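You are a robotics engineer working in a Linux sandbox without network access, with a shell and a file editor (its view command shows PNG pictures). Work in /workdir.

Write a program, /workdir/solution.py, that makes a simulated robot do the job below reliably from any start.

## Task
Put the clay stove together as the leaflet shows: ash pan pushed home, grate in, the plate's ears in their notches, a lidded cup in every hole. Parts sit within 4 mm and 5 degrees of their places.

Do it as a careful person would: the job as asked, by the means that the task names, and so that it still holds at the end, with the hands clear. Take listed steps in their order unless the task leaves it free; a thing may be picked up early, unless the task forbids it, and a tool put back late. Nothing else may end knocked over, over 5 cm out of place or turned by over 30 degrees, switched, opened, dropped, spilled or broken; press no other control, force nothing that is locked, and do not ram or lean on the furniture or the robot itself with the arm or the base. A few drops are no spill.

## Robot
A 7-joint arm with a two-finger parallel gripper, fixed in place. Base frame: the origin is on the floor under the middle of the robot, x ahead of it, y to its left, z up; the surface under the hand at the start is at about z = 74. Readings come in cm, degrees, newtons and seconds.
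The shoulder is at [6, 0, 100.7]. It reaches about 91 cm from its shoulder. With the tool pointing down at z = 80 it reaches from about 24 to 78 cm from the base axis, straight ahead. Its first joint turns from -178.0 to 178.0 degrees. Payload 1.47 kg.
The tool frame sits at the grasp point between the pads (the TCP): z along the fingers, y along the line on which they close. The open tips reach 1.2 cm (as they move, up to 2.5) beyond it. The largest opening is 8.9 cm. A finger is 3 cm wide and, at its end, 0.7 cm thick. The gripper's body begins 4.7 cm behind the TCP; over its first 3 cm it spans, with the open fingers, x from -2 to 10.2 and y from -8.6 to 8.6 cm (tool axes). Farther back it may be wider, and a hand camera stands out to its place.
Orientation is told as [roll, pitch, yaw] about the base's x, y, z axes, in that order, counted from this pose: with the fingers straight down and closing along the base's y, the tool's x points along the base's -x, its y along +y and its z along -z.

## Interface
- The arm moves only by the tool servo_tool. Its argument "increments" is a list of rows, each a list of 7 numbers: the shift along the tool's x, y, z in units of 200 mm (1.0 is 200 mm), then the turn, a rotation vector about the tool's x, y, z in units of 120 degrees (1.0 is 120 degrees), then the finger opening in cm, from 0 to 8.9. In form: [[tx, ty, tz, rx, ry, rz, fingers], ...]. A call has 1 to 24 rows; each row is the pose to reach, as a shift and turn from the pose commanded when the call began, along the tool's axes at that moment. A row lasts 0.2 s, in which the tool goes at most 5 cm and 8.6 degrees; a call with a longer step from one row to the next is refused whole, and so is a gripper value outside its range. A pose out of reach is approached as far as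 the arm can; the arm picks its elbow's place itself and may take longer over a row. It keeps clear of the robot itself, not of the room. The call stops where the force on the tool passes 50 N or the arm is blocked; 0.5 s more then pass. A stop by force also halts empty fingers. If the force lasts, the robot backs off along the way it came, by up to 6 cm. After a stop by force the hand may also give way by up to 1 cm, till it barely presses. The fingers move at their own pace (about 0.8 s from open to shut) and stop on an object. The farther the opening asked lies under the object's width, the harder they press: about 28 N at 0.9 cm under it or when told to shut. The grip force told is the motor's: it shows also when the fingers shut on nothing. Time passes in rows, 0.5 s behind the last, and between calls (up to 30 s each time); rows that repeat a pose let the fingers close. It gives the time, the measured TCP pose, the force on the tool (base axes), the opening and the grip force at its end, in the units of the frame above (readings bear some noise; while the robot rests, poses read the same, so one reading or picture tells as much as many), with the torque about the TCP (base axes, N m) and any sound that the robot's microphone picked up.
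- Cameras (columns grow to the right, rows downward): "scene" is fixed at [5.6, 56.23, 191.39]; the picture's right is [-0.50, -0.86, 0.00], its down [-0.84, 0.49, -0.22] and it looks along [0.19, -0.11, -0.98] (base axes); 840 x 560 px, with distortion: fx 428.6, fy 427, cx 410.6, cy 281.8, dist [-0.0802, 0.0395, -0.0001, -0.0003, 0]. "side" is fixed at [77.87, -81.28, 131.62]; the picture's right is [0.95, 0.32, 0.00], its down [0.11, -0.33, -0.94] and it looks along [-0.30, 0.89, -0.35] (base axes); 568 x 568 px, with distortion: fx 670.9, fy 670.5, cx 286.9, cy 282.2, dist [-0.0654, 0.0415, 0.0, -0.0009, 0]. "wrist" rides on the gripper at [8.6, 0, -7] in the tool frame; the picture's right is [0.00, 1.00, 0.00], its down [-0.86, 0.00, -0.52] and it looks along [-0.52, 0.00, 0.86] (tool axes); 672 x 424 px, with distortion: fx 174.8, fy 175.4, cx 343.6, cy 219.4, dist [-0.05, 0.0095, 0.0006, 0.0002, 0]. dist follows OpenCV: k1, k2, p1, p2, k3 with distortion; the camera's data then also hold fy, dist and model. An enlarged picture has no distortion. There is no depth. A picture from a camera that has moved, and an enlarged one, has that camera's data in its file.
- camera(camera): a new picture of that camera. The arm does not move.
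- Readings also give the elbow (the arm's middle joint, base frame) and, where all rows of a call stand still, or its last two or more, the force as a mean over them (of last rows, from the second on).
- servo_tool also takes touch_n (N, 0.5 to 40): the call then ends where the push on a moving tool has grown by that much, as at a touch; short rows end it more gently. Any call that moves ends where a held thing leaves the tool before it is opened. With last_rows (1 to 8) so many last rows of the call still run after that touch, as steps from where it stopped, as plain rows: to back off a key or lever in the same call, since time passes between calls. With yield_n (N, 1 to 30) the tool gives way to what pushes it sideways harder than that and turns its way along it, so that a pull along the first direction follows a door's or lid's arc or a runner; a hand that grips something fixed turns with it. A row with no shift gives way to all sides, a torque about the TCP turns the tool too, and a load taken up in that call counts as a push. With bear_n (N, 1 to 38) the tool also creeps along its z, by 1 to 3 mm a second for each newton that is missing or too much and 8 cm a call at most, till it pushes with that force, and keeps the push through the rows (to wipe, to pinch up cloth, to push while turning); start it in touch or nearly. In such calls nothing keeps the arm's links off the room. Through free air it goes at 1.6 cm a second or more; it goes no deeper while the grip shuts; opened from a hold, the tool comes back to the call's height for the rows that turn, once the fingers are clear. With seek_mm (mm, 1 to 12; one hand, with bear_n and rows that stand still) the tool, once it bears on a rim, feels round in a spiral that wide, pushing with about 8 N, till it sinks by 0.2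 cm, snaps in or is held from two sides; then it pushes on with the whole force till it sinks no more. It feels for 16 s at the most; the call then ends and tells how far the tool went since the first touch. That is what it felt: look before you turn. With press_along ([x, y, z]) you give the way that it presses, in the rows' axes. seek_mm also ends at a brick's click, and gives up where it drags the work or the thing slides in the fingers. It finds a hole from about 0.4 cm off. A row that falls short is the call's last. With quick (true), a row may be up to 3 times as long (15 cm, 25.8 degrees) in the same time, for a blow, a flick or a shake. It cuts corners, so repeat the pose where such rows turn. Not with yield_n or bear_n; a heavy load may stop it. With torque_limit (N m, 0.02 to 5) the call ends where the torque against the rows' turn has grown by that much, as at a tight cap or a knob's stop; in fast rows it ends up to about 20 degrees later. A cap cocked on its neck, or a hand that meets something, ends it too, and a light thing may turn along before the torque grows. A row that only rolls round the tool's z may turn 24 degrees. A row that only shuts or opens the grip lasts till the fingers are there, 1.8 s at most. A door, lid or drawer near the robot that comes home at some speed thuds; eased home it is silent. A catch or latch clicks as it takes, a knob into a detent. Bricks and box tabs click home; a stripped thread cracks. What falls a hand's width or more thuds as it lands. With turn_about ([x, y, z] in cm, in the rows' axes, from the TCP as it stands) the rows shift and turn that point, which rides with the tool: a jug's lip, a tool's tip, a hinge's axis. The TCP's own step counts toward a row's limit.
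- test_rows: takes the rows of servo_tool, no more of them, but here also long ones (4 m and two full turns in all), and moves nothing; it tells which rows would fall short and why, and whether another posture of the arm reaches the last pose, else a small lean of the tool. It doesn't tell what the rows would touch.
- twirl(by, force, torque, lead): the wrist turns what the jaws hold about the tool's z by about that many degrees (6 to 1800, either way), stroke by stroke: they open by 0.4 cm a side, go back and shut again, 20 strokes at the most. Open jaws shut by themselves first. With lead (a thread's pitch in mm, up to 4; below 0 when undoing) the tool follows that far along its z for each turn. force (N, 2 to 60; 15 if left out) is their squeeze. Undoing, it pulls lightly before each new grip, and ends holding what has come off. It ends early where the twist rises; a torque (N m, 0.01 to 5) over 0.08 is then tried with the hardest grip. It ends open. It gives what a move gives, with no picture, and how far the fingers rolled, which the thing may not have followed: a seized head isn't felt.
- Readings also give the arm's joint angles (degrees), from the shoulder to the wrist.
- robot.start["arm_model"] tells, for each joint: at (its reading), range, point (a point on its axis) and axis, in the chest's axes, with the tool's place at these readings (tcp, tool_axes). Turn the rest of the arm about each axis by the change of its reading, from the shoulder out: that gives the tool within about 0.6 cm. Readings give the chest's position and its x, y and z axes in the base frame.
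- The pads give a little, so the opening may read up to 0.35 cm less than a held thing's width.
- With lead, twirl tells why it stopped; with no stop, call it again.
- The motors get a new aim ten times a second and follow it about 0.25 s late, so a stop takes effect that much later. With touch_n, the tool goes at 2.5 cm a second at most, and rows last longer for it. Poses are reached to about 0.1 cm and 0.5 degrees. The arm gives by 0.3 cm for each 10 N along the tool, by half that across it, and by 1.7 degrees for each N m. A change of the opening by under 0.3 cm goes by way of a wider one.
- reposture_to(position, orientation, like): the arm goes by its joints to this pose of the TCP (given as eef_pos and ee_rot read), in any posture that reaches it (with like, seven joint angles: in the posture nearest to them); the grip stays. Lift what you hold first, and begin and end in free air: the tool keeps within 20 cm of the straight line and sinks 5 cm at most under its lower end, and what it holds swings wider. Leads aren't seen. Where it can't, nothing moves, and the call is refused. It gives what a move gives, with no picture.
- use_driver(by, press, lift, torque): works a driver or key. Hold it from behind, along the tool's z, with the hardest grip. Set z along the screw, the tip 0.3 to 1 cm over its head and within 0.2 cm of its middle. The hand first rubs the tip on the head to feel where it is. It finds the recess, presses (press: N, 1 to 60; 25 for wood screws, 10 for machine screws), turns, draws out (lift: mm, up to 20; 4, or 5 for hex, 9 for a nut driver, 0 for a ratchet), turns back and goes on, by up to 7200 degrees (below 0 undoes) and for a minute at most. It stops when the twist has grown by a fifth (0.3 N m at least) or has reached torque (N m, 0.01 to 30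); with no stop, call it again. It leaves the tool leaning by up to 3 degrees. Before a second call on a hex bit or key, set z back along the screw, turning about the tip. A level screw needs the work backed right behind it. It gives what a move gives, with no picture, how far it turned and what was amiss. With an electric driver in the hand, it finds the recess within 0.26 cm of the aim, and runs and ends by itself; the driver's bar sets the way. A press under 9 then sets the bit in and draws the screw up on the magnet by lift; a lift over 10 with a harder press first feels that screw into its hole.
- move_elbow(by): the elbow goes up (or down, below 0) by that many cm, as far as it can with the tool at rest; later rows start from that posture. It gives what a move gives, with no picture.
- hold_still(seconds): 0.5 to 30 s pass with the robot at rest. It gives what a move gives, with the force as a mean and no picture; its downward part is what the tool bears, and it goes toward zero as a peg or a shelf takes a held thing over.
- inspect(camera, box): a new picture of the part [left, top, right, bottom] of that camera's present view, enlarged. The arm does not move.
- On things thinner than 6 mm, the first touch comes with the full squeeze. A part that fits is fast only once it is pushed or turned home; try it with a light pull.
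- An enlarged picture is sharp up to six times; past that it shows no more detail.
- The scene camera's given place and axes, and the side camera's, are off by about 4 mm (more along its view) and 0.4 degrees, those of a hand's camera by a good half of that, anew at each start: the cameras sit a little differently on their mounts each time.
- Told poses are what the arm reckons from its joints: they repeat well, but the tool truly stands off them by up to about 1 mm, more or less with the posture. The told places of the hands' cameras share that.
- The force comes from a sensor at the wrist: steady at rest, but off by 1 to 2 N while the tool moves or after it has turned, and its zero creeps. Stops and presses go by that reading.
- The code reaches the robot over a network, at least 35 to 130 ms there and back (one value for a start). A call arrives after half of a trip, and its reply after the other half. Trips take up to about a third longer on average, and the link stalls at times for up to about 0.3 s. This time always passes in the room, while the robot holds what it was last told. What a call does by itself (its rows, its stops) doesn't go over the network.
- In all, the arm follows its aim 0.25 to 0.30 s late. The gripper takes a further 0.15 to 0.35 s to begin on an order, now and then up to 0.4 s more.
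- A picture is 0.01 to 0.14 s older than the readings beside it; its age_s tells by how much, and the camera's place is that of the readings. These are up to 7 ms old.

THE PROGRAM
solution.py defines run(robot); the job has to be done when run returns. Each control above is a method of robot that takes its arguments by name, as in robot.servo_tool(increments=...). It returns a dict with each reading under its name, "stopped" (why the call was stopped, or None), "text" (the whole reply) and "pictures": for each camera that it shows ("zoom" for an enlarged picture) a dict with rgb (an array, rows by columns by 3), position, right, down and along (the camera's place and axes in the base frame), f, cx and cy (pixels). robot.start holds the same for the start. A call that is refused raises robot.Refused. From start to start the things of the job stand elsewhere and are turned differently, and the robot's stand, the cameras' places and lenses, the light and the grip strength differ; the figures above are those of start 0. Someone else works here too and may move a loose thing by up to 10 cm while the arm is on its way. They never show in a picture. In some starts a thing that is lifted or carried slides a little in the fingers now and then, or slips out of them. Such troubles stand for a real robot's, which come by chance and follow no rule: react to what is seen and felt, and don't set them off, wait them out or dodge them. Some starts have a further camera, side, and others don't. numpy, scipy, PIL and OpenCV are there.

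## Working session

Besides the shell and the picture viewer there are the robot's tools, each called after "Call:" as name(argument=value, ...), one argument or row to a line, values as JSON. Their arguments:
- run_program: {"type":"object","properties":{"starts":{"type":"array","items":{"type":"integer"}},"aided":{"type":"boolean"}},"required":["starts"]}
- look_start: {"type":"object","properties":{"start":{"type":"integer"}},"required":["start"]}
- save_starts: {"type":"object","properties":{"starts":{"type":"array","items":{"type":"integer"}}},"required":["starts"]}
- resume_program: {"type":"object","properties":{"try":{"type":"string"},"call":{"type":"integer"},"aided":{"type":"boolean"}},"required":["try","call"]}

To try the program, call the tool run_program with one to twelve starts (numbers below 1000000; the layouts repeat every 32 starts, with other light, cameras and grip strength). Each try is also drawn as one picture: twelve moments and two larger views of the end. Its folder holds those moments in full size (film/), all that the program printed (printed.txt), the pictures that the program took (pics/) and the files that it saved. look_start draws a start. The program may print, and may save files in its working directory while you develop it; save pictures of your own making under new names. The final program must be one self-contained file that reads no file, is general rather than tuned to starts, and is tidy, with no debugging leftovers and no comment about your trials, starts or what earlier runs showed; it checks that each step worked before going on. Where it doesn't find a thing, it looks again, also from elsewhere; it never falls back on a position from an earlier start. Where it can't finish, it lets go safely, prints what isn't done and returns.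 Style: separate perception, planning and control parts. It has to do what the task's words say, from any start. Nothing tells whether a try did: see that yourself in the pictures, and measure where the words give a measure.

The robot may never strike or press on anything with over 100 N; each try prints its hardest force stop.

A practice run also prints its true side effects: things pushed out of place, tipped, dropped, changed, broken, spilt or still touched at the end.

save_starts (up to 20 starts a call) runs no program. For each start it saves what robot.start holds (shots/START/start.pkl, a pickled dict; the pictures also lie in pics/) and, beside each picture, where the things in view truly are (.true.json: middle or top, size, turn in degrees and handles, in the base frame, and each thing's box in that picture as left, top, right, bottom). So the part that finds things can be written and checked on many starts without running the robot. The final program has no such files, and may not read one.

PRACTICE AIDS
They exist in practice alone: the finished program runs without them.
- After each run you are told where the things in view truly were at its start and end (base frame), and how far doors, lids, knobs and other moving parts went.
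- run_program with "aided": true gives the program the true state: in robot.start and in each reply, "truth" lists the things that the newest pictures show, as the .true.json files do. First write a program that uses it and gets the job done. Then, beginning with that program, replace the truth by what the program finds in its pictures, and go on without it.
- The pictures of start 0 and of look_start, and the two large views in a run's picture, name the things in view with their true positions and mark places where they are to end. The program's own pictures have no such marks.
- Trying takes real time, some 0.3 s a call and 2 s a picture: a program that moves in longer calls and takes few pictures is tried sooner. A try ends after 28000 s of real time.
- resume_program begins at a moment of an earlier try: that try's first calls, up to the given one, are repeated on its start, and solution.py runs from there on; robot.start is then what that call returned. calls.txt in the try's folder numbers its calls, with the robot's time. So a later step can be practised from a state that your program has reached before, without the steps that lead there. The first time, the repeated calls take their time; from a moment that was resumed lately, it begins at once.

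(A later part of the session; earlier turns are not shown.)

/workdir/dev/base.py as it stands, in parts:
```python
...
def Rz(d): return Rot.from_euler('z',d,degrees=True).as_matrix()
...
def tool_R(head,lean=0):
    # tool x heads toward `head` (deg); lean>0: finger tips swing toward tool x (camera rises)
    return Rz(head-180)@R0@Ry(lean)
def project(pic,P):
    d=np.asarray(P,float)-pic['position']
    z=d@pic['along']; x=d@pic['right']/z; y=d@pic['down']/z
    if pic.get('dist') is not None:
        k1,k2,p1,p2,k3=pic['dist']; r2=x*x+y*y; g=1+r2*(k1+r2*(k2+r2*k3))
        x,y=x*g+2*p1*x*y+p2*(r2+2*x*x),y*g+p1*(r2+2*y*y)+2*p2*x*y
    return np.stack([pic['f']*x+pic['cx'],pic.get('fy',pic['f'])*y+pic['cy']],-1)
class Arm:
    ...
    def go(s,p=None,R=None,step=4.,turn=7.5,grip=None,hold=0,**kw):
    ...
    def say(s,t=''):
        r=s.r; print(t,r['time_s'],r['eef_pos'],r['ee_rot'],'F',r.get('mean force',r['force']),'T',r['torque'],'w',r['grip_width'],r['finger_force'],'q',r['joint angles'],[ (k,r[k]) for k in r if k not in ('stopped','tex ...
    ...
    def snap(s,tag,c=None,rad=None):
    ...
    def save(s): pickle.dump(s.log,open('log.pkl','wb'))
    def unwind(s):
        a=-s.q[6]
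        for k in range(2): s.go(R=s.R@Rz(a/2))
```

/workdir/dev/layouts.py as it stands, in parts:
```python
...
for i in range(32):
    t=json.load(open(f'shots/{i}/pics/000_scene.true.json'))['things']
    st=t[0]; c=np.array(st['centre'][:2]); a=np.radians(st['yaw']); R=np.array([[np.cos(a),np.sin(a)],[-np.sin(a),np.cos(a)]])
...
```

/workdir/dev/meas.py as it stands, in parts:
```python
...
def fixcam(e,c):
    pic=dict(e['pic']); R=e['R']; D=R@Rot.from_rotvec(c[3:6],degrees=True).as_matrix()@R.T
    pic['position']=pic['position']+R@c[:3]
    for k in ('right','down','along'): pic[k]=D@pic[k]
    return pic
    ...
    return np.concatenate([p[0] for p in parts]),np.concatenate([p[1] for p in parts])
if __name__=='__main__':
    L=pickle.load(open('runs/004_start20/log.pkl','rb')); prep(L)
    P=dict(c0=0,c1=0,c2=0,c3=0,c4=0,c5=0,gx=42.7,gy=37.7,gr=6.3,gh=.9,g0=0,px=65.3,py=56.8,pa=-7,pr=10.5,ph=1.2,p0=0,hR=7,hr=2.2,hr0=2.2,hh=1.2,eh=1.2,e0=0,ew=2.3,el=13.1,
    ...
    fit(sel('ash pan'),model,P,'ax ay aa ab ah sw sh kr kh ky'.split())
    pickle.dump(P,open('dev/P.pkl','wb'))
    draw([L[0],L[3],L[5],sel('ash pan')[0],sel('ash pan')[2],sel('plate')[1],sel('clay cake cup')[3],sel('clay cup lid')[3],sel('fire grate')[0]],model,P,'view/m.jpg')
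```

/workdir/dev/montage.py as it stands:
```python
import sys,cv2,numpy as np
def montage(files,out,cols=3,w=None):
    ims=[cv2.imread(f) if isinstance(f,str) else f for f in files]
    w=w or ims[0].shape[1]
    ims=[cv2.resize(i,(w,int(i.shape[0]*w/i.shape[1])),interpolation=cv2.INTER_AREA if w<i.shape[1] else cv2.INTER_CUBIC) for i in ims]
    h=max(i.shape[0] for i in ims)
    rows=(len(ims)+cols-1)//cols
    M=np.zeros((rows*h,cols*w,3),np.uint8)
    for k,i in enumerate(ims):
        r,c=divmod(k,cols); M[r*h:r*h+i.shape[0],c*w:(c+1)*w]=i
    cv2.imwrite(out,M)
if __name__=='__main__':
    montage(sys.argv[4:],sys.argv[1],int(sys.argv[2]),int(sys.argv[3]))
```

View /workdir/view/m.jpg

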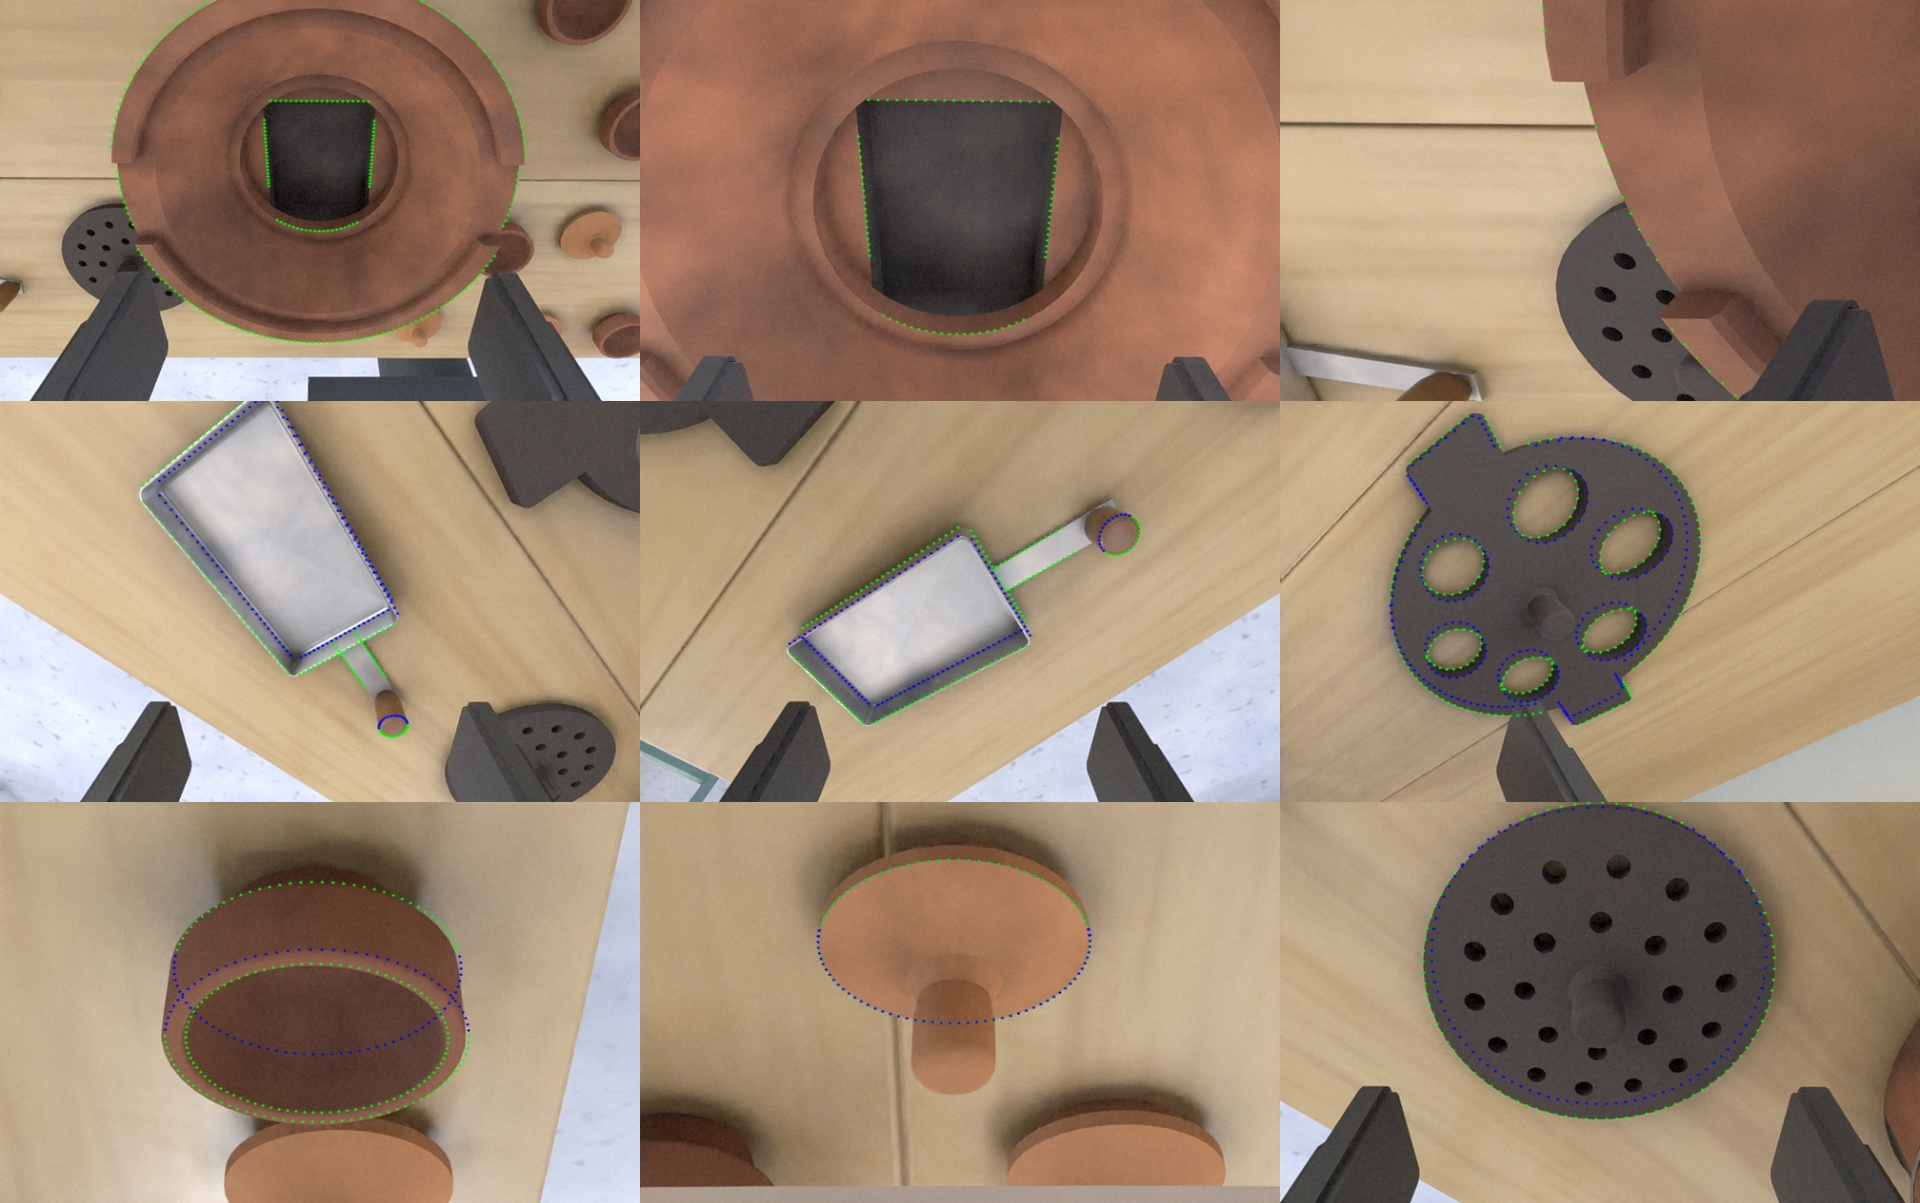

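```bash
cd /workdir; cat > dev/meas2.py <<'E'
from meas import *
L=pickle.load(open('runs/004_start20/log.pkl','rb')); P=pickle.load(open('dev/P.pkl','rb')); c=np.array([P['c%d'%k] for k in range(6)])
def rect(pic,f,ur,vr,W=620,gam=.6,grid=1):
    S=W/(ur[1]-ur[0]); H=int((vr[1]-vr[0])*S)
    u,v=np.meshgrid(ur[0]+np.arange(W)/S,vr[1]-np.arange(H)/S); uv=project(pic,f(u,v)).astype(np.float32)
    im=cv2.remap(pic['rgb'][...,::-1].copy(),uv[...,0],uv[...,1],cv2.INTER_CUBIC); im=(255*(im/255)**gam).astype(np.uint8)
    for a in np.arange(np.ceil(ur[0]/grid)*grid,ur[1],grid):
        cv2.putText(im,'%g'%a,(int((a-ur[0])*S)-5,12),0,.4,(255,255,0))
        for b in np.arange(np.ceil(vr[0]/grid)*grid,vr[1],grid):
            cv2.drawMarker(im,(round((a-ur[0])*S),round((vr[1]-b)*S)),(0,255,0),cv2.MARKER_CROSS,5); cv2.putText(im,'%g'%b,(0,int((vr[1]-b)*S)+4),0,.4,(255,255,0))
    return im
if __name__=='__main__':
  W=lambda x,y,z:np.stack([x+0*y+0*z,y+0*x+0*z,z+0*x+0*y],-1)@Rz(P['sa']).T+[P['sx'],P['sy'],74]
  ims=[rect(fixcam(L[5],c),lambda u,v:W(u,v,9.75),(-14,-7),(-3.5,3.5)),rect(fixcam(L[5],c),lambda u,v:W(u,v,10.6),(-14,-7),(-3.5,3.5)),
  rect(fixcam(L[3],c),lambda u,v:W(u,v,5.0),(-8,0),(-8,0)),
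  rect(fixcam(L[9],c),lambda u,v:W(u,v,0),(-6,6),(-11,-3)),rect(fixcam(L[7],c),lambda u,v:W(u,-7.3,v),(-6,6),(-2,5),gam=.4),rect(fixcam(L[10],c),lambda u,v:W(u,-7.3,v),(-6,6),(-2,5),gam=.4)]
  montage(ims,'view/m.jpg',3)
E
python3 dev/meas2.py
cat dev/base.py > solution.py; cat >> solution.py <<'E'
def side(A,tag,c,rad):
    w=A.robot.start['pictures']['side']; uv=project(w,c); r=rad*w['f']/((np.array(c)-w['position'])@w['along'])
    r=A.robot.inspect(camera='side',box=[int(uv[0]-r),max(0,int(uv[1]-r)),int(uv[0]+r),int(uv[1]+r)]); A.log.append(dict(tag=tag,pic=r['pictures']['zoom'],p=A.p,R=A.R,q=A.q,w=A.r['grip_width'],truth=r.get('truth')))
def run(robot):
    A=Arm(robot)
    T={}
    for o in robot.start['truth']: T.setdefault(o['name'],[]).append(o)
    A.unwind(); A.say()
    sp=robot.start['pictures']['side']['position']; print(sp)
    p=np.array([45,-15,92.]); d=sp-p-[0,0,8]; head=np.degrees(np.arctan2(d[1],d[0])); el=np.degrees(np.arctan2(d[2],np.hypot(*d[:2])))
    A.go(p,tool_R(head+90)); side(A,'hand',p+[0,0,10],17)
    A.go(p,tool_R(head)); side(A,'hand',p+[0,0,10],17)
    A.go(grip=1.5,hold=4); side(A,'hand',p+[0,0,4],9)
    for g in (0.5,5.4,8.9):
        A.go([40,-20,80],tool_R(0),grip=g,hold=3); A.go([40,-20,77],tool_R(0)); A.say(); A.go([40,-20,74.5],step=.15,touch_n=3); A.say('touch')
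        A.go([40,-20,80])
    for name,h,g in (('clay cake cup',3.4,4.4),('clay cup lid',4.3,0.5)):
        c=min((np.array(o['centre']) for o in T[name]),key=lambda c:np.hypot(c[0]-45,c[1]+15))
        A.go([c[0],c[1],84],tool_R(0),grip=g+3); A.go([c[0],c[1],74+h],tool_R(0)); A.say(); A.go(grip=g); A.say('grip'); A.snap(name,c,3.6)
        A.go([c[0],c[1],90]); A.say(); A.snap(name,A.p-[0,0,2],3.6); print([o for o in A.r['truth'] if o['centre'][2]>80])
        A.go(p,tool_R(head)); A.go(p,tool_R(head,el+3)); A.say(); side(A,name,p+2*A.R[:,2],5)
        A.go(p,tool_R(head)); A.go([c[0],c[1],84],tool_R(0)); A.go([c[0],c[1],74.5+h]); A.go([c[0],c[1],73+h],step=.15,touch_n=3); A.say('set'); A.go(grip=g+3); A.go([c[0],c[1],84])
    A.go([40,10,100]);A.go([42.7,37.7,100],tool_R(45),grip=5); A.go([42.7,37.7,78],tool_R(45)); A.go(hold=2); A.say(); A.go(grip=0); A.say(); A.go([42.7,37.7,84],hold=3);A.say('grate'); A.snap('fire grate',A.p-[0,0,3],7.5);print([o for o in A.r['truth'] if o['name']=='fire grate'])
    A.go([42.7,37.7,78.1]);A.go(grip=5);A.go([42.7,37.7,84])
    k=np.array([41.1,59.3,77])+Rz(-12.4)@[0,-8.7,0]
    for head in (77.6,-12.4):
        A.go(k+[0,0,7],tool_R(head));A.go(k,tool_R(head),hold=3); A.say(); A.go(grip=0); A.go(k+[0,0,6],hold=3); A.say('pan'); A.snap('full'); print([o for o in A.log[-1]['truth'] if o['name']=='ash pan'])
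        robot.hold_still(seconds=10); A.snap('full'); print([o for o in A.log[-1]['truth'] if o['name']=='ash pan'])
        A.go(k+[0,0,.1]); A.go(grip=5);A.go(k+[0,0,7])
    k=np.array([65.3,56.8,77.2]); R=tool_R(44,35); k=k-1.2*R[:,2]
    A.go(k-12*R[:,2],R);A.go(k,R,hold=3); A.say(); A.go(grip=0);A.say(); A.go(k+[0,0,4],hold=3); A.say('plate'); A.snap('full'); print([o for o in A.log[-1]['truth'] if o['name']=='mould plate'])
    robot.hold_still(seconds=10); A.snap('full'); print([o for o in A.log[-1]['truth'] if o['name']=='mould plate'])
    A.go(k+[0,0,.1]); A.go(grip=5);A.go(k-12*R[:,2])
    A.save()
E
```

```text
(no output)
```

View /workdir/view/m.jpg

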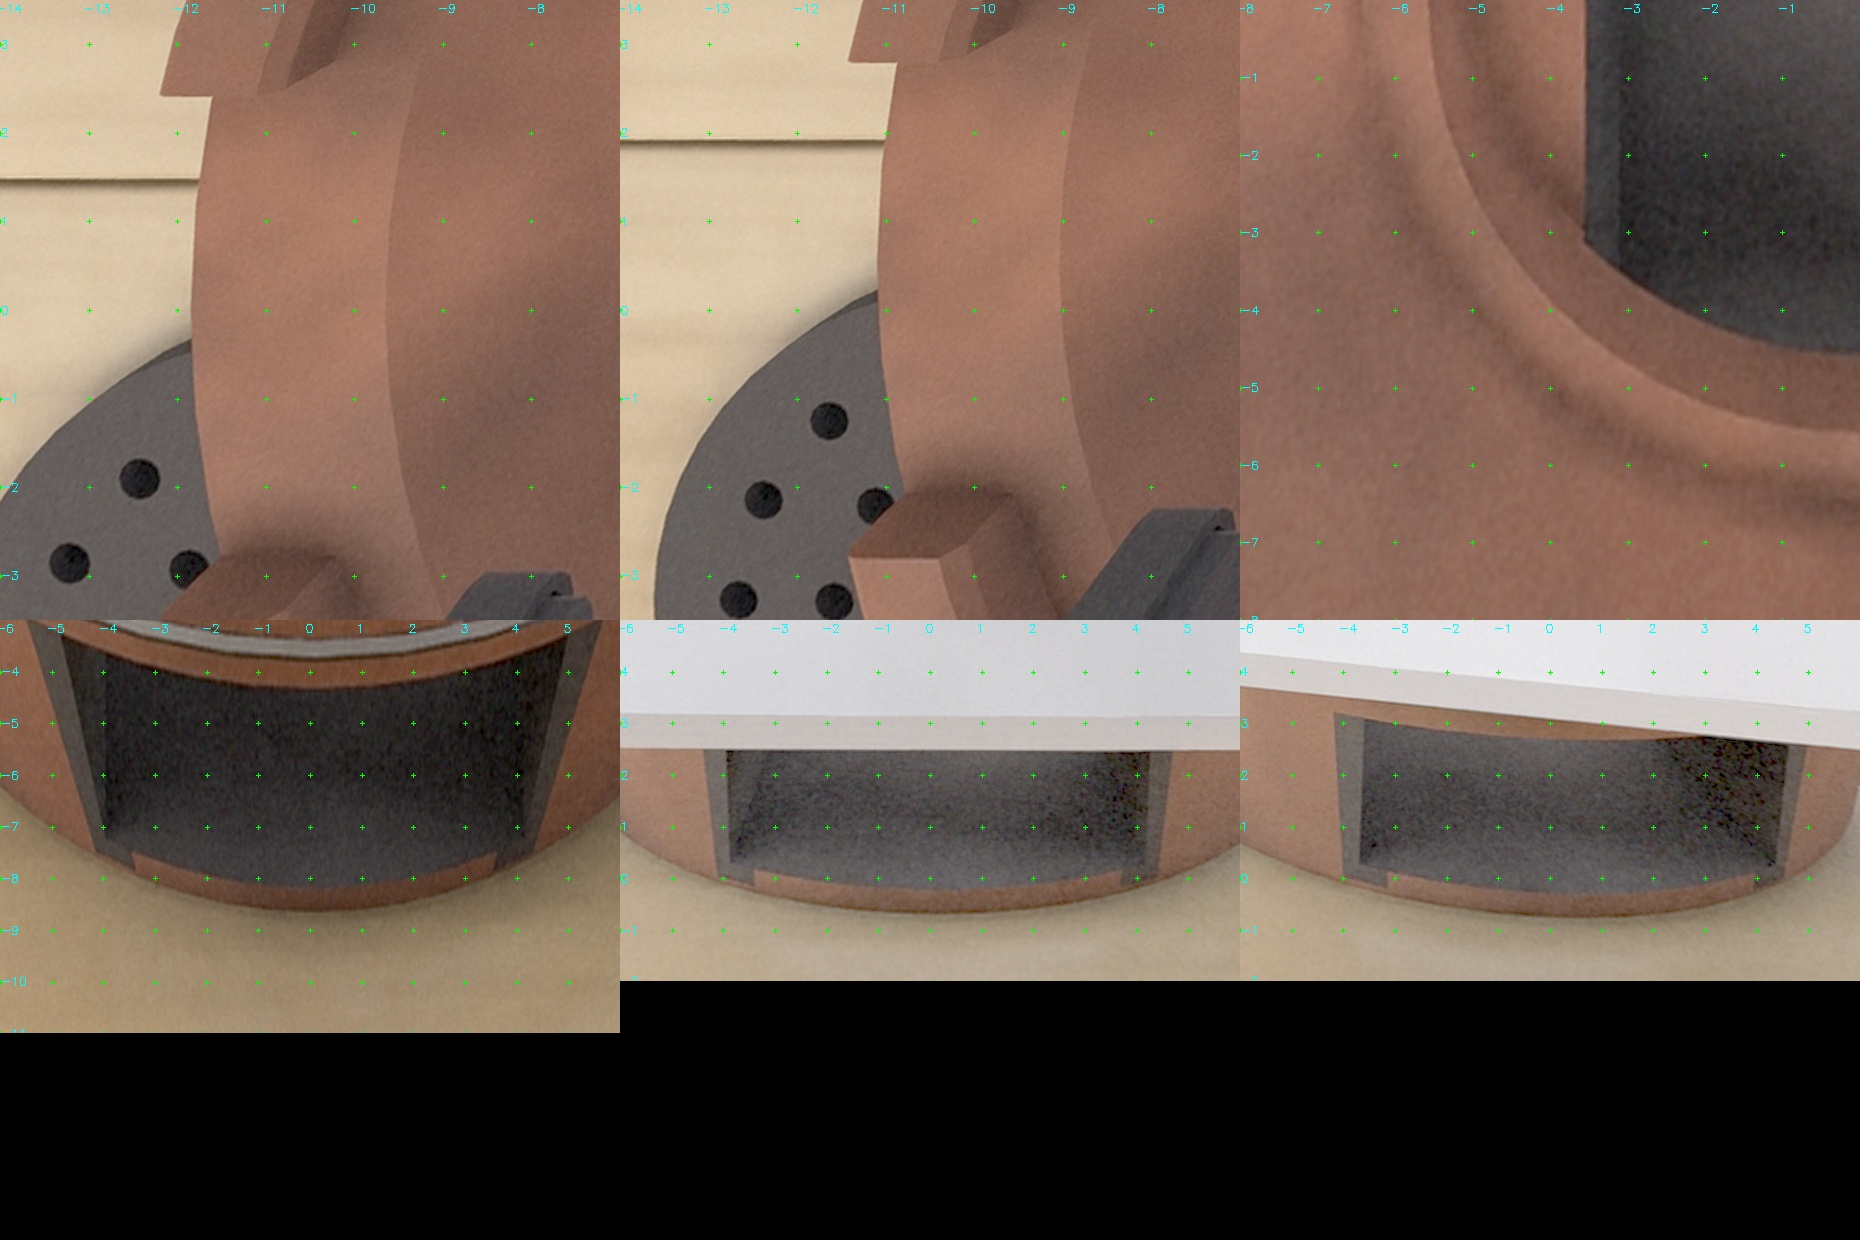

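Call:
run_program(
  starts=[20],
  aided=true,
)

```text
start 20: the program ran to its end; ended at 159 s after 90 calls; force stops 0; side effects: none; picture: runs/005_start20/film.png
truly, at the start (base frame, cm): clay stove middle [55.0, 20.0, 79.3], turned -90.0 degrees; ash pan middle [41.1, 59.3, 75.6], turned -12.0 degrees; fire grate middle [42.7, 37.7, 75.7], turned -91.0 degrees; mould plate middle [65.3, 56.8, 76.2], turned -7.0 degrees; clay cake cup middle [65.4, 2.8, 75.2], turned -110.0 degrees; clay cup lid middle [50.0, -14.2, 75.7], turned 5.0 degrees; clay cake cup middle [57.0, -4.3, 75.2], turned -88.0 degrees; clay cup lid middle [34.5, 9.8, 75.7], turned -15.0 degrees; clay cake cup middle [63.0, -18.5, 75.2], turned -84.0 degrees; clay cup lid middle [46.1, -4.7, 75.7], turned 41.0 degrees; clay cake cup middle [47.2, -27.3, 75.2], turned -150.0 degrees; clay cup lid middle [33.2, -3.4, 75.7], turned 86.0 degrees; clay cake cup middle [45.1, 3.6, 75.2], turned 91.0 degrees; clay cup lid middle [58.5, -27.4, 75.7], turned -23.0 degrees; clay cake cup middle [33.7, -11.9, 75.2], turned 7.0 degrees; clay cup lid middle [35.1, -25.8, 75.7], turned -12.0 degrees
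truly, at the end (base frame, cm): clay stove middle [55.0, 20.0, 79.3], turned -90.0 degrees; ash pan middle [41.3, 59.3, 75.6], turned -13.0 degrees; fire grate middle [42.7, 37.7, 75.7], turned -91.0 degrees; mould plate middle [65.4, 57.0, 76.2], turned -7.0 degrees; clay cake cup middle [65.4, 2.8, 75.2], turned -110.0 degrees; clay cup lid middle [50.1, -14.1, 75.7], turned 6.0 degrees; clay cake cup middle [57.0, -4.3, 75.2], turned -88.0 degrees; clay cup lid middle [34.5, 9.8, 75.7], turned -15.0 degrees; clay cake cup middle [63.0, -18.5, 75.2], turned -84.0 degrees; clay cup lid middle [46.1, -4.7, 75.7], turned 41.0 degrees; clay cake cup middle [47.2, -27.3, 75.2], turned -150.0 degrees; clay cup lid middle [33.2, -3.4, 75.7], turned 86.0 degrees; clay cake cup middle [45.1, 3.6, 75.2], turned 91.0 degrees; clay cup lid middle [58.5, -27.4, 75.7], turned -23.0 degrees; clay cake cup middle [33.9, -11.9, 75.2], turned 8.0 degrees; clay cup lid middle [35.1, -25.8, 75.7], turned -12.0 degrees
4.96 0.1 q [48.3, 26.3, -2.6, 115.2, 1.8, 38.6, -0.3] []
 86.0 [42.73, 37.76, 78.04] [0.0, 0.0, -135.2] F [0.12, -0.12, 0.03] T [0.1, -0.02, 0.01] w 1.76 27.9 q [48.3, 26.3, -2.6, 115.2, 1.8, 38.6, -0.3] []
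grate 87.6 [42.71, 37.71, 84.02] [0.0, 0.0, -135.2] F [-0.15, -0.03, -1.91] T [-0.01, 0.01, 0.0] w 1.76 27.8 q [48.1, 19.6, -2.5, 113.7, 1.1, 46.7, 0.2] []
fire grate [243.83839218 154.77423676] [441.61999562 356.04612602] 2.03 times; it has an f, cx and cy of its own 354.2 339.5 135.2 (422, 672, 3)
[{'name': 'fire grate', 'centre': [42.6, 37.7, 81.7], 'size': [12.6, 12.6, 3.4], 'yaw': -91.0, 'tilt': 0, 'foot_top_z': [80.0, 83.4]}]
 94.6 [39.16, 50.8, 77.0] [0.0, 0.0, -102.4] F [0.19, 0.18, -0.18] T [0.04, 0.04, 0.0] w 5.0 0.1 q [53.1, 40.3, 4.5, 93.4, -4.0, 46.5, -18.3] []
pan 98.3 [39.24, 50.75, 82.98] [-0.1, -0.2, -102.4] F [0.13, -0.19, -0.83] T [-0.13, 0.06, 0.0] w 1.88 28.0 q [52.5, 34.8, 5.2, 91.7, -3.7, 53.8, -18.6] []
[{'name': 'ash pan', 'centre': [41.2, 59.3, 80.5], 'size': [7.4, 19.4, 3.2], 'yaw': -13.0, 'tilt': 7, 'foot_top_z': [77.8, 83.2]}]
[{'name': 'ash pan', 'centre': [41.1, 59.0, 78.7], 'size': [7.4, 19.4, 3.2], 'yaw': -13.0, 'tilt': 19, 'foot_top_z': [74.0, 83.4]}]
 117.7 [39.19, 50.8, 76.99] [0.0, 0.2, 167.6] F [0.25, 0.4, -0.18] T [0.01, 0.02, 0.01] w 5.0 0.1 q [64.9, 40.7, -9.7, 93.3, 8.5, 46.7, 64.1] []
pan 121.0 [39.24, 50.82, 83.02] [0.1, 0.0, 167.7] F [-0.04, -0.06, -1.09] T [-0.13, 0.04, 0.01] w 1.88 28.2 q [66.4, 35.3, -11.9, 91.6, 8.5, 54.1, 63.9] []
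[{'name': 'ash pan', 'centre': [41.3, 59.3, 81.5], 'size': [7.4, 19.4, 3.2], 'yaw': -13.0, 'tilt': 0, 'foot_top_z': [79.9, 83.2]}]
[{'name': 'ash pan', 'centre': [41.3, 59.3, 81.5], 'size': [7.4, 19.4, 3.2], 'yaw': -13.0, 'tilt': 0, 'foot_top_z': [79.9, 83.2]}]
 139.9 [64.67, 56.32, 78.09] [0.1, 35.0, -136.2] F [0.27, 0.3, -0.84] T [0.04, -0.06, 0.0] w 5.0 0.0 q [42.6, 65.4, 1.8, 61.2, -3.7, 18.5, 2.2] []
 141.4 [64.7, 56.25, 78.13] [-0.2, 35.0, -136.4] F [0.22, -0.72, -0.25] T [0.1, -0.05, -0.19] w 2.16 28.0 q [42.5, 65.3, 2.0, 61.3, -3.6, 18.4, 2.1] []
plate 143.0 [64.77, 56.36, 82.14] [-0.2, 34.9, -136.3] F [-0.31, -0.22, -5.98] T [-0.01, -0.03, -0.01] w 2.16 28.5 q [42.3, 61.0, 2.4, 62.2, -3.5, 22.0, 1.8] []
[{'name': 'mould plate', 'centre': [65.3, 56.9, 80.2], 'size': [26.2, 21.0, 4.4], 'yaw': -7.0, 'tilt': 0, 'foot_top_z': [78.0, 82.5]}]
[{'name': 'mould plate', 'centre': [65.3, 56.9, 80.2], 'size': [26.2, 21.0, 4.4], 'yaw': -7.0, 'tilt': 0, 'foot_top_z': [78.0, 82.5]}]
```

```bash
cd /workdir; grep -v times runs/005_start20/printed.txt | cut -c1-170 | head -24; cat > dev/meas3.py <<'E'
from meas2 import *
L=pickle.load(open('runs/005_start20/log.pkl','rb'))
print([e['tag'] for e in L])
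def tf(e,ax): return lambda u,v:e['p']+u[...,None]*e['R'][:,ax]-v[...,None]*e['R'][:,2]
ims=[rect(L[0]['pic'],tf(L[0],0),(-14,14),(-3,25),grid=2),rect(L[1]['pic'],tf(L[1],1),(-14,14),(-3,25),grid=2),rect(L[2]['pic'],tf(L[2],1),(-8,8),(-3,13)),
rect(L[5]['pic'],tf(L[5],1),(-4.5,4.5),(-5,1),grid=.5),rect(L[8]['pic'],tf(L[8],1),(-4.5,4.5),(-6,0),grid=.5),L[4]['pic']['rgb'][...,::-1]]
montage(ims[:3],'view/m.jpg',3)
montage(ims[3:]+[L[i]['pic']['rgb'][...,::-1] for i in (7,9,12,14)],'view/s.jpg',3)
E
python3 dev/meas3.py
```

```text
 5.3 [42.65, -0.57, 104.02] [-0.2, -0.2, -145.7] F [-0.2, 0.9, -0.6] T [-0.13, -0.04, 0.0] w 8.88 0.1 q [43.3, -27.8, -35.8, 125.7, -16.1, 78.2, -20.0] []
[ 12.23 -71.03 115.06]
 19.6 [40.03, -20.03, 77.03] [0.0, -0.1, -180.0] F [-0.2, 1.1, -0.3] T [-0.13, -0.03, 0.0] w 0.44 0.1 q [17.4, 12.9, -45.5, 144.1, 19.6, 28.3, -44.8] []
stopped stopped in row 6: the force on the tool changed by as much as was asked; the commanded pose now lies on the row's line, as far along as the tool got
touch 21.3 [40.01, -19.99, 76.48] [0.1, 0.0, -180.0] F [0.1, 0.0, 0.6] T [0.03, -0.01, 0.0] w 0.44 0.5 q [16.4, 14.0, -44.2, 144.1, 21.4, 27.4, -46.1] [('stopped in row 6
 24.5 [40.06, -20.0, 77.04] [-0.3, -0.3, -180.0] F [0.0, 0.0, -0.4] T [0.0, -0.01, -0.01] w 5.44 0.0 q [17.4, 13.1, -45.5, 143.7, 19.9, 28.9, -45.0] []
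stopped stopped in row 8: the force on the tool changed by as much as was asked; the commanded pose now lies on the row's line, as far along as the tool got
touch 26.6 [40.01, -20.03, 76.2] [-0.2, -0.2, -180.0] F [0.0, -0.1, 0.3] T [0.02, 0.0, 0.01] w 5.44 0.1 q [16.0, 14.7, -43.7, 143.7, 22.5, 27.6, -47.0] [('stopped in row 
 29.8 [40.01, -20.0, 76.98] [0.1, 0.1, -180.0] F [0.1, 0.0, -0.5] T [0.01, 0.02, 0.01] w 8.88 0.1 q [17.7, 12.9, -45.7, 144.3, 19.9, 28.0, -45.0] []
stopped stopped in row 14: the force on the tool changed by as much as was asked; the commanded pose now lies on the row's line, as far along as the tool got
touch 33.1 [40.0, -19.97, 75.2] [0.1, 0.1, -180.0] F [0.2, -0.1, 0.5] T [-0.01, 0.03, 0.0] w 8.88 0.0 q [14.4, 16.5, -41.3, 144.0, 25.6, 25.6, -49.1] [('stopped in row 14
 36.5 [33.61, -11.89, 77.46] [-0.3, -0.6, -180.0] F [0.6, 0.0, 0.2] T [0.0, 0.07, 0.0] w 7.4 0.1 q [21.7, -9.5, -48.9, 162.4, -16.9, 25.5, -11.4] []
grip 38.2 [33.62, -11.89, 77.48] [-0.3, -0.4, -180.0] F [0.15, 0.08, 0.51] T [-0.04, 0.04, 0.0] w 5.36 23.9 q [21.5, -9.7, -48.8, 162.6, -17.1, 25.3, -11.3] []
 39.8 [33.63, -11.91, 89.89] [-0.3, -0.5, -179.9] F [0.0, 0.2, -0.8] T [-0.02, -0.01, 0.0] w 5.36 24.5 q [14.3, -35.0, -36.6, 154.3, -23.7, 57.9, -3.8] []
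[{'name': 'clay cake cup', 'centre': [33.7, -11.9, 87.6], 'size': [5.4, 5.4, 2.4], 'yaw': 7.0, 'tilt': 0, 'foot_top_z': [86.4, 88.9]}]
 45.2 [45.01, -15.0, 92.05] [-0.1, 16.0, 59.6] F [0.3, -0.3, -0.1] T [0.05, 0.03, -0.02] w 5.36 24.6 q [2.8, -3.5, -16.2, 128.7, -18.7, 60.7, 117.1] []
stopped stopped in row 5: the force on the tool changed by as much as was asked; the commanded pose now lies on the row's line, as far along as the tool got
set 53.2 [33.7, -11.9, 77.48] [0.1, 0.2, 180.0] F [0.4, 0.0, 0.8] T [0.01, 0.0, 0.0] w 5.36 24.5 q [18.2, -9.4, -45.3, 163.0, -16.2, 24.3, -11.8] [('stopped in row 5', "t
 58.2 [49.94, -14.22, 78.32] [0.4, -0.1, 180.0] F [-0.2, 0.3, 0.1] T [-0.04, -0.04, 0.0] w 3.48 0.1 q [18.6, 20.3, -36.0, 129.6, 20.0, 35.3, -32.1] []
grip 59.7 [49.92, -14.22, 78.42] [0.4, -0.1, 180.0] F [-0.01, -0.05, 0.25] T [-0.02, -0.01, 0.01] w 1.48 23.2 q [18.7, 20.2, -36.1, 129.7, 19.8, 35.4, -32.0] []
 61.0 [49.96, -14.21, 89.88] [0.3, -0.1, -180.0] F [0.4, -0.2, -0.3] T [0.03, 0.07, 0.0] w 1.48 22.8 q [23.8, 4.3, -42.2, 125.0, 3.2, 51.9, -20.3] []
[{'name': 'clay cup lid', 'centre': [50.0, -14.2, 87.2], 'size': [5.3, 5.3, 3.4], 'yaw': 5.0, 'tilt': 0, 'foot_top_z': [85.5, 88.9]}]
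 66.6 [45.01, -15.02, 92.05] [0.3, 16.1, 59.3] F [0.3, -0.1, -0.1] T [0.03, 0.04, -0.02] w 1.48 22.9 q [22.2, -3.6, -35.3, 128.1, -19.7, 61.7, 118.3] []
stopped stopped in row 5: the force on the tool changed by as much as was asked; the commanded pose now lies on the row's line, as far along as the tool got
['hand', 'hand', 'hand', 'clay cake cup', 'clay cake cup', 'clay cake cup', 'clay cup lid', 'clay cup lid', 'clay cup lid', 'fire grate', 'full', 'full', 'full', 'full', 'full', 'full']
```

View /workdir/view/m.jpg

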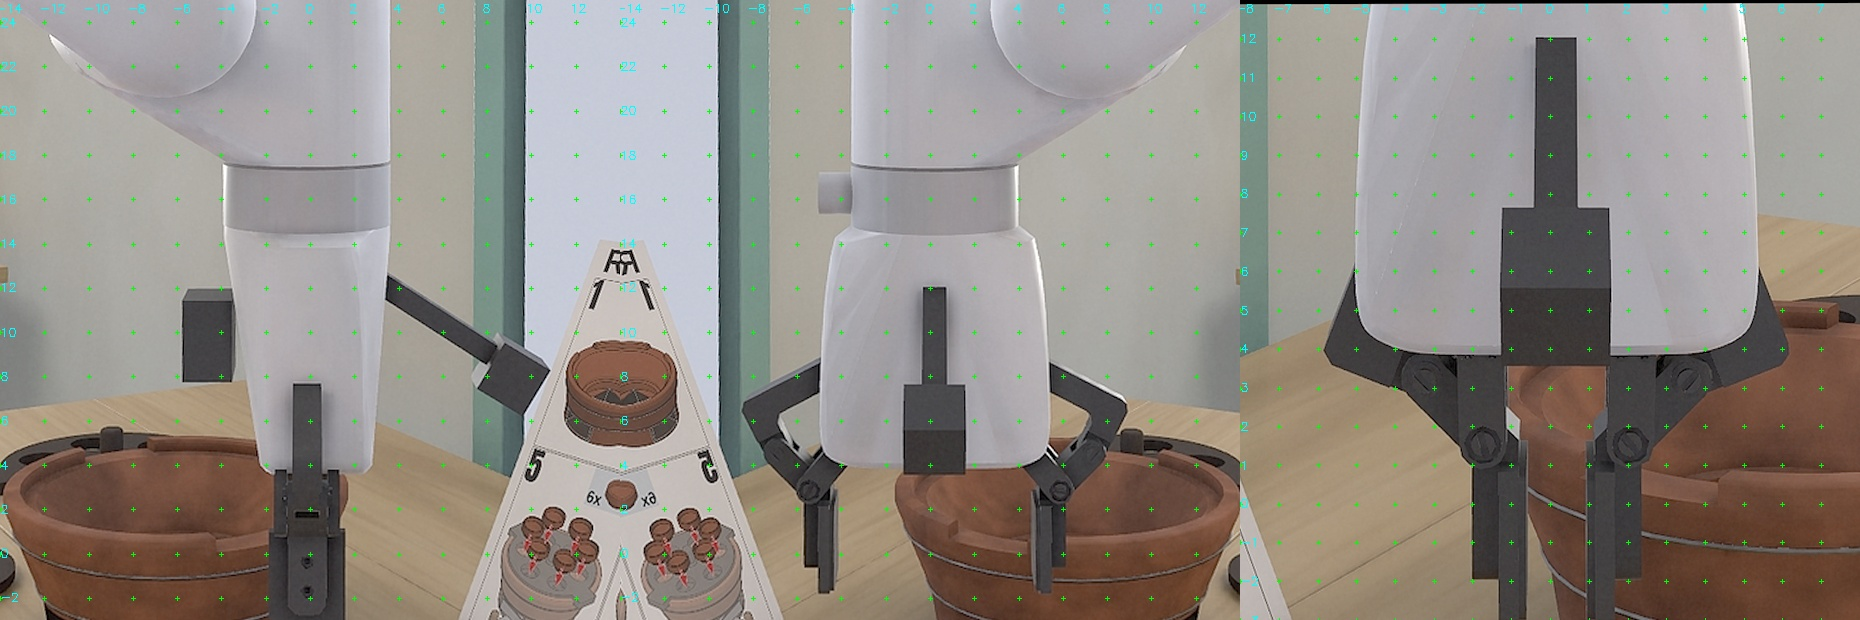

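View /workdir/view/s.jpg

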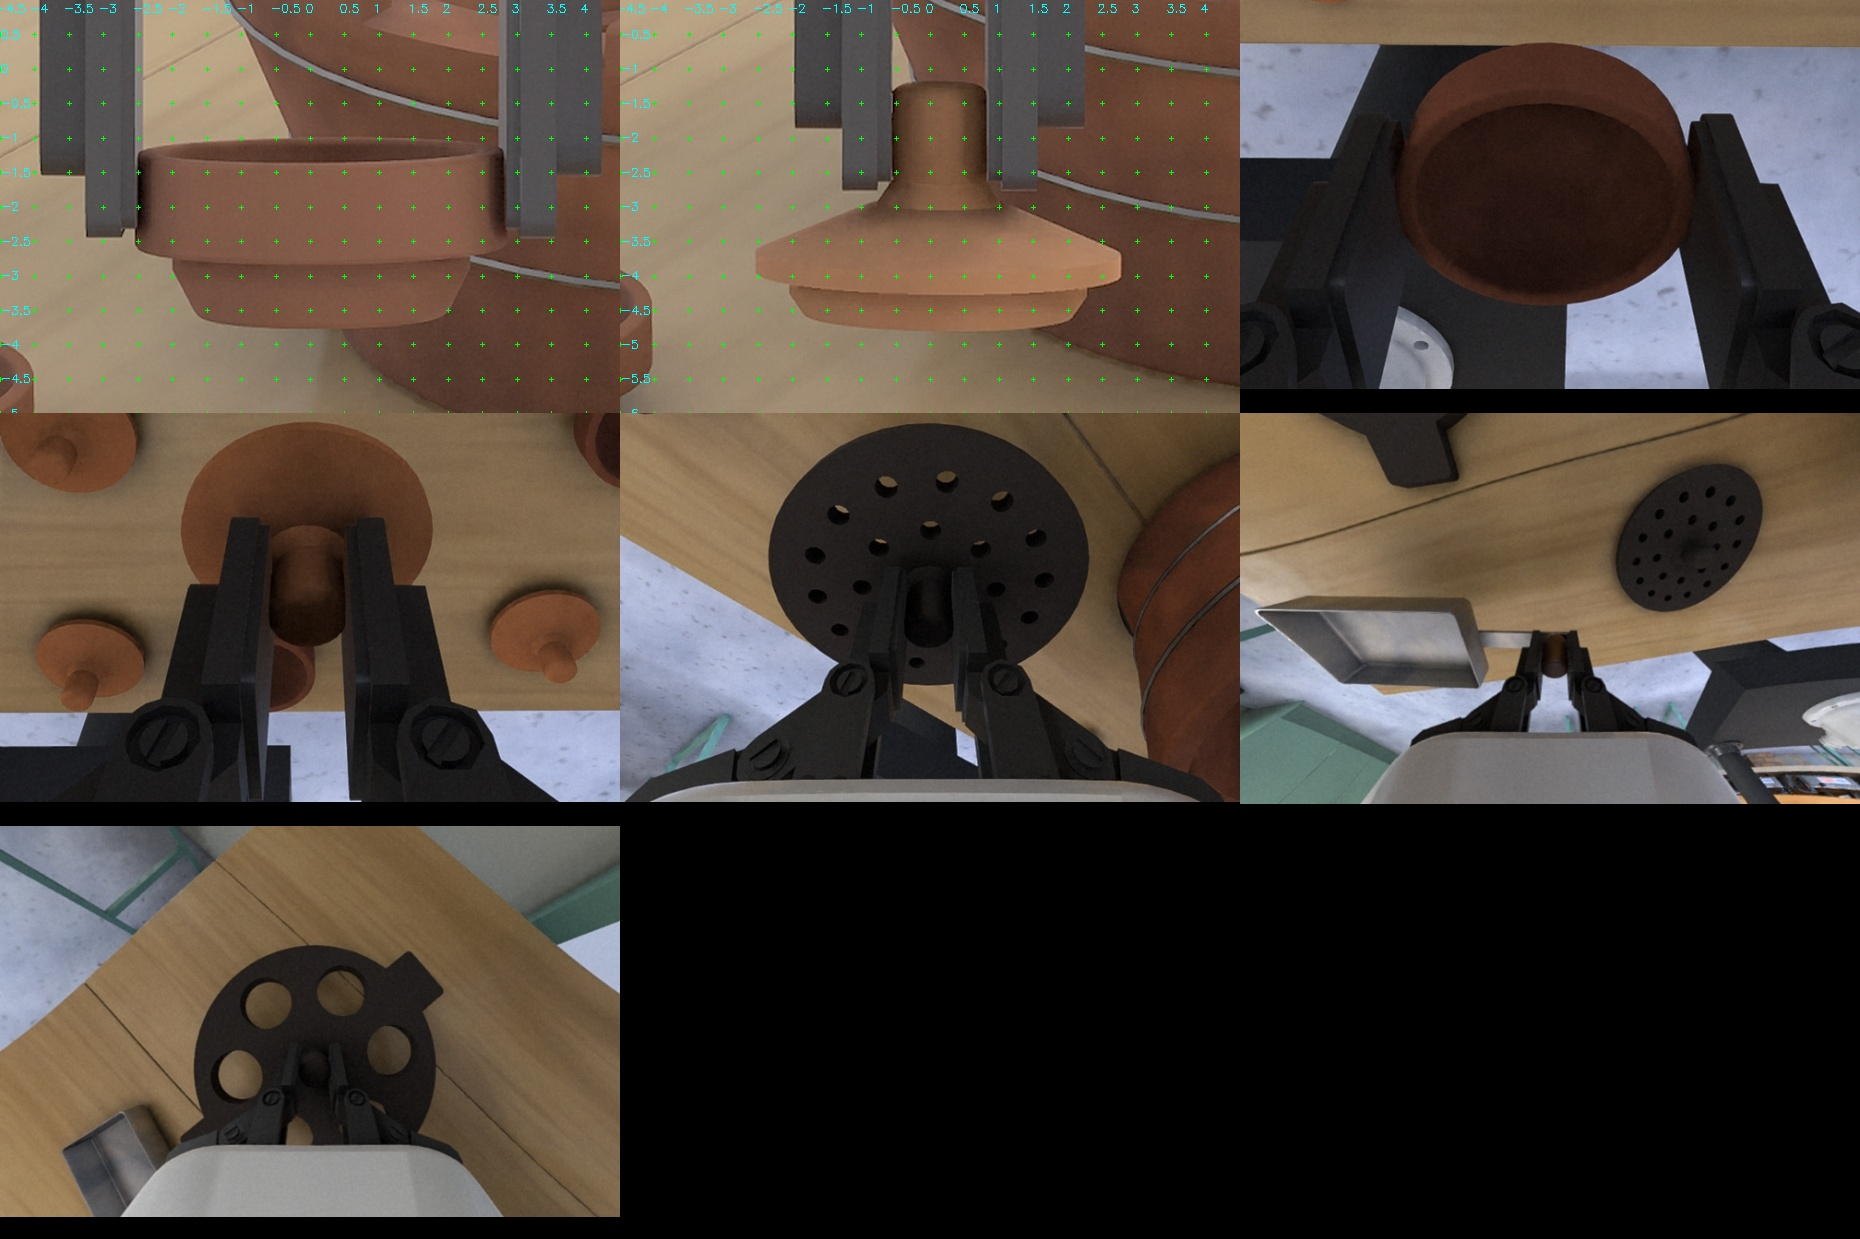

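Call:
save_starts(
  starts=[34,35,36,37,38,39,40,41,42,43,44,45,46,47,48,49,50,51,52,53],
)

```text
shots/34: start.pkl, pics/000_scene.true.json, pics/000_wrist.true.json, pics/000_side.true.json
shots/35: start.pkl, pics/000_scene.true.json, pics/000_wrist.true.json, pics/000_side.true.json
shots/36: start.pkl, pics/000_scene.true.json, pics/000_wrist.true.json, pics/000_side.true.json
shots/37: start.pkl, pics/000_scene.true.json, pics/000_wrist.true.json, pics/000_side.true.json
shots/38: start.pkl, pics/000_scene.true.json, pics/000_wrist.true.json, pics/000_side.true.json
shots/39: start.pkl, pics/000_scene.true.json, pics/000_wrist.true.json, pics/000_side.true.json
shots/40: start.pkl, pics/000_scene.true.json, pics/000_wrist.true.json, pics/000_side.true.json
shots/41: start.pkl, pics/000_scene.true.json, pics/000_wrist.true.json, pics/000_side.true.json
shots/42: start.pkl, pics/000_scene.true.json, pics/000_wrist.true.json, pics/000_side.true.json
shots/43: start.pkl, pics/000_scene.true.json, pics/000_wrist.true.json, pics/000_side.true.json
shots/44: start.pkl, pics/000_scene.true.json, pics/000_wrist.true.json, pics/000_side.true.json
shots/45: start.pkl, pics/000_scene.true.json, pics/000_wrist.true.json, pics/000_side.true.json
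shots/46: start.pkl, pics/000_scene.true.json, pics/000_wrist.true.json, pics/000_side.true.json
shots/47: start.pkl, pics/000_scene.true.json, pics/000_wrist.true.json, pics/000_side.true.json
shots/48: start.pkl, pics/000_scene.true.json, pics/000_wrist.true.json, pics/000_side.true.json
shots/49: start.pkl, pics/000_scene.true.json, pics/000_wrist.true.json, pics/000_side.true.json
shots/50: start.pkl, pics/000_scene.true.json, pics/000_wrist.true.json, pics/000_side.true.json
shots/51: start.pkl, pics/000_scene.true.json, pics/000_wrist.true.json, pics/000_side.true.json
shots/52: start.pkl, pics/000_scene.true.json, pics/000_wrist.true.json, pics/000_side.true.json
shots/53: start.pkl, pics/000_scene.true.json, pics/000_wrist.true.json, pics/000_side.true.json
```

Call:
save_starts(
  starts=[54,55,56,57,58,59,60,61,62,63,65,66,67,68,69,70,71,72,73,74],
)

```text
shots/54: start.pkl, pics/000_scene.true.json, pics/000_wrist.true.json, pics/000_side.true.json
shots/55: start.pkl, pics/000_scene.true.json, pics/000_wrist.true.json, pics/000_side.true.json
shots/56: start.pkl, pics/000_scene.true.json, pics/000_wrist.true.json, pics/000_side.true.json
shots/57: start.pkl, pics/000_scene.true.json, pics/000_wrist.true.json, pics/000_side.true.json
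shots/58: start.pkl, pics/000_scene.true.json, pics/000_wrist.true.json, pics/000_side.true.json
shots/59: start.pkl, pics/000_scene.true.json, pics/000_wrist.true.json, pics/000_side.true.json
shots/60: start.pkl, pics/000_scene.true.json, pics/000_wrist.true.json, pics/000_side.true.json
shots/61: start.pkl, pics/000_scene.true.json, pics/000_wrist.true.json, pics/000_side.true.json
shots/62: start.pkl, pics/000_scene.true.json, pics/000_wrist.true.json, pics/000_side.true.json
shots/63: start.pkl, pics/000_scene.true.json, pics/000_wrist.true.json, pics/000_side.true.json
shots/65: start.pkl, pics/000_scene.true.json, pics/000_wrist.true.json, pics/000_side.true.json
shots/66: start.pkl, pics/000_scene.true.json, pics/000_wrist.true.json, pics/000_side.true.json
shots/67: start.pkl, pics/000_scene.true.json, pics/000_wrist.true.json, pics/000_side.true.json
shots/68: start.pkl, pics/000_scene.true.json, pics/000_wrist.true.json, pics/000_side.true.json
shots/69: start.pkl, pics/000_scene.true.json, pics/000_wrist.true.json, pics/000_side.true.json
shots/70: start.pkl, pics/000_scene.true.json, pics/000_wrist.true.json, pics/000_side.true.json
shots/71: start.pkl, pics/000_scene.true.json, pics/000_wrist.true.json, pics/000_side.true.json
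shots/72: start.pkl, pics/000_scene.true.json, pics/000_wrist.true.json, pics/000_side.true.json
shots/73: start.pkl, pics/000_scene.true.json, pics/000_wrist.true.json, pics/000_side.true.json
shots/74: start.pkl, pics/000_scene.true.json, pics/000_wrist.true.json, pics/000_side.true.json
```

```bash
cd /workdir; cat > dev/rectall.py <<'E'
import sys; sys.path.insert(0,'dev')
from base import *
from montage import montage
import glob
ids=sorted(int(x.split('/')[1]) for x in glob.glob('shots/*'))
ims=[]
for i in ids[:64]:
    s=pickle.load(open(f'shots/{i}/start.pkl','rb')); t=json.load(open(f'shots/{i}/pics/000_scene.true.json'))['things'][0]
    u,v=np.meshgrid(np.arange(-72,72,.5),np.arange(48,-36,-.5)); P=np.stack([u,v,0*u],-1)@Rz(t['yaw']).T+[*t['centre'][:2],74]
    pic=s['pictures']['scene']; uv=project(pic,P).astype(np.float32); im=cv2.remap(pic['rgb'][...,::-1].copy(),uv[...,0],uv[...,1],1); cv2.putText(im,str(i),(2,14),0,.5,(0,0,255),2); ims.append(im)
montage(ims[:63],'view/m.jpg',7)
E
python3 dev/rectall.py
```

```text
(no output)
```

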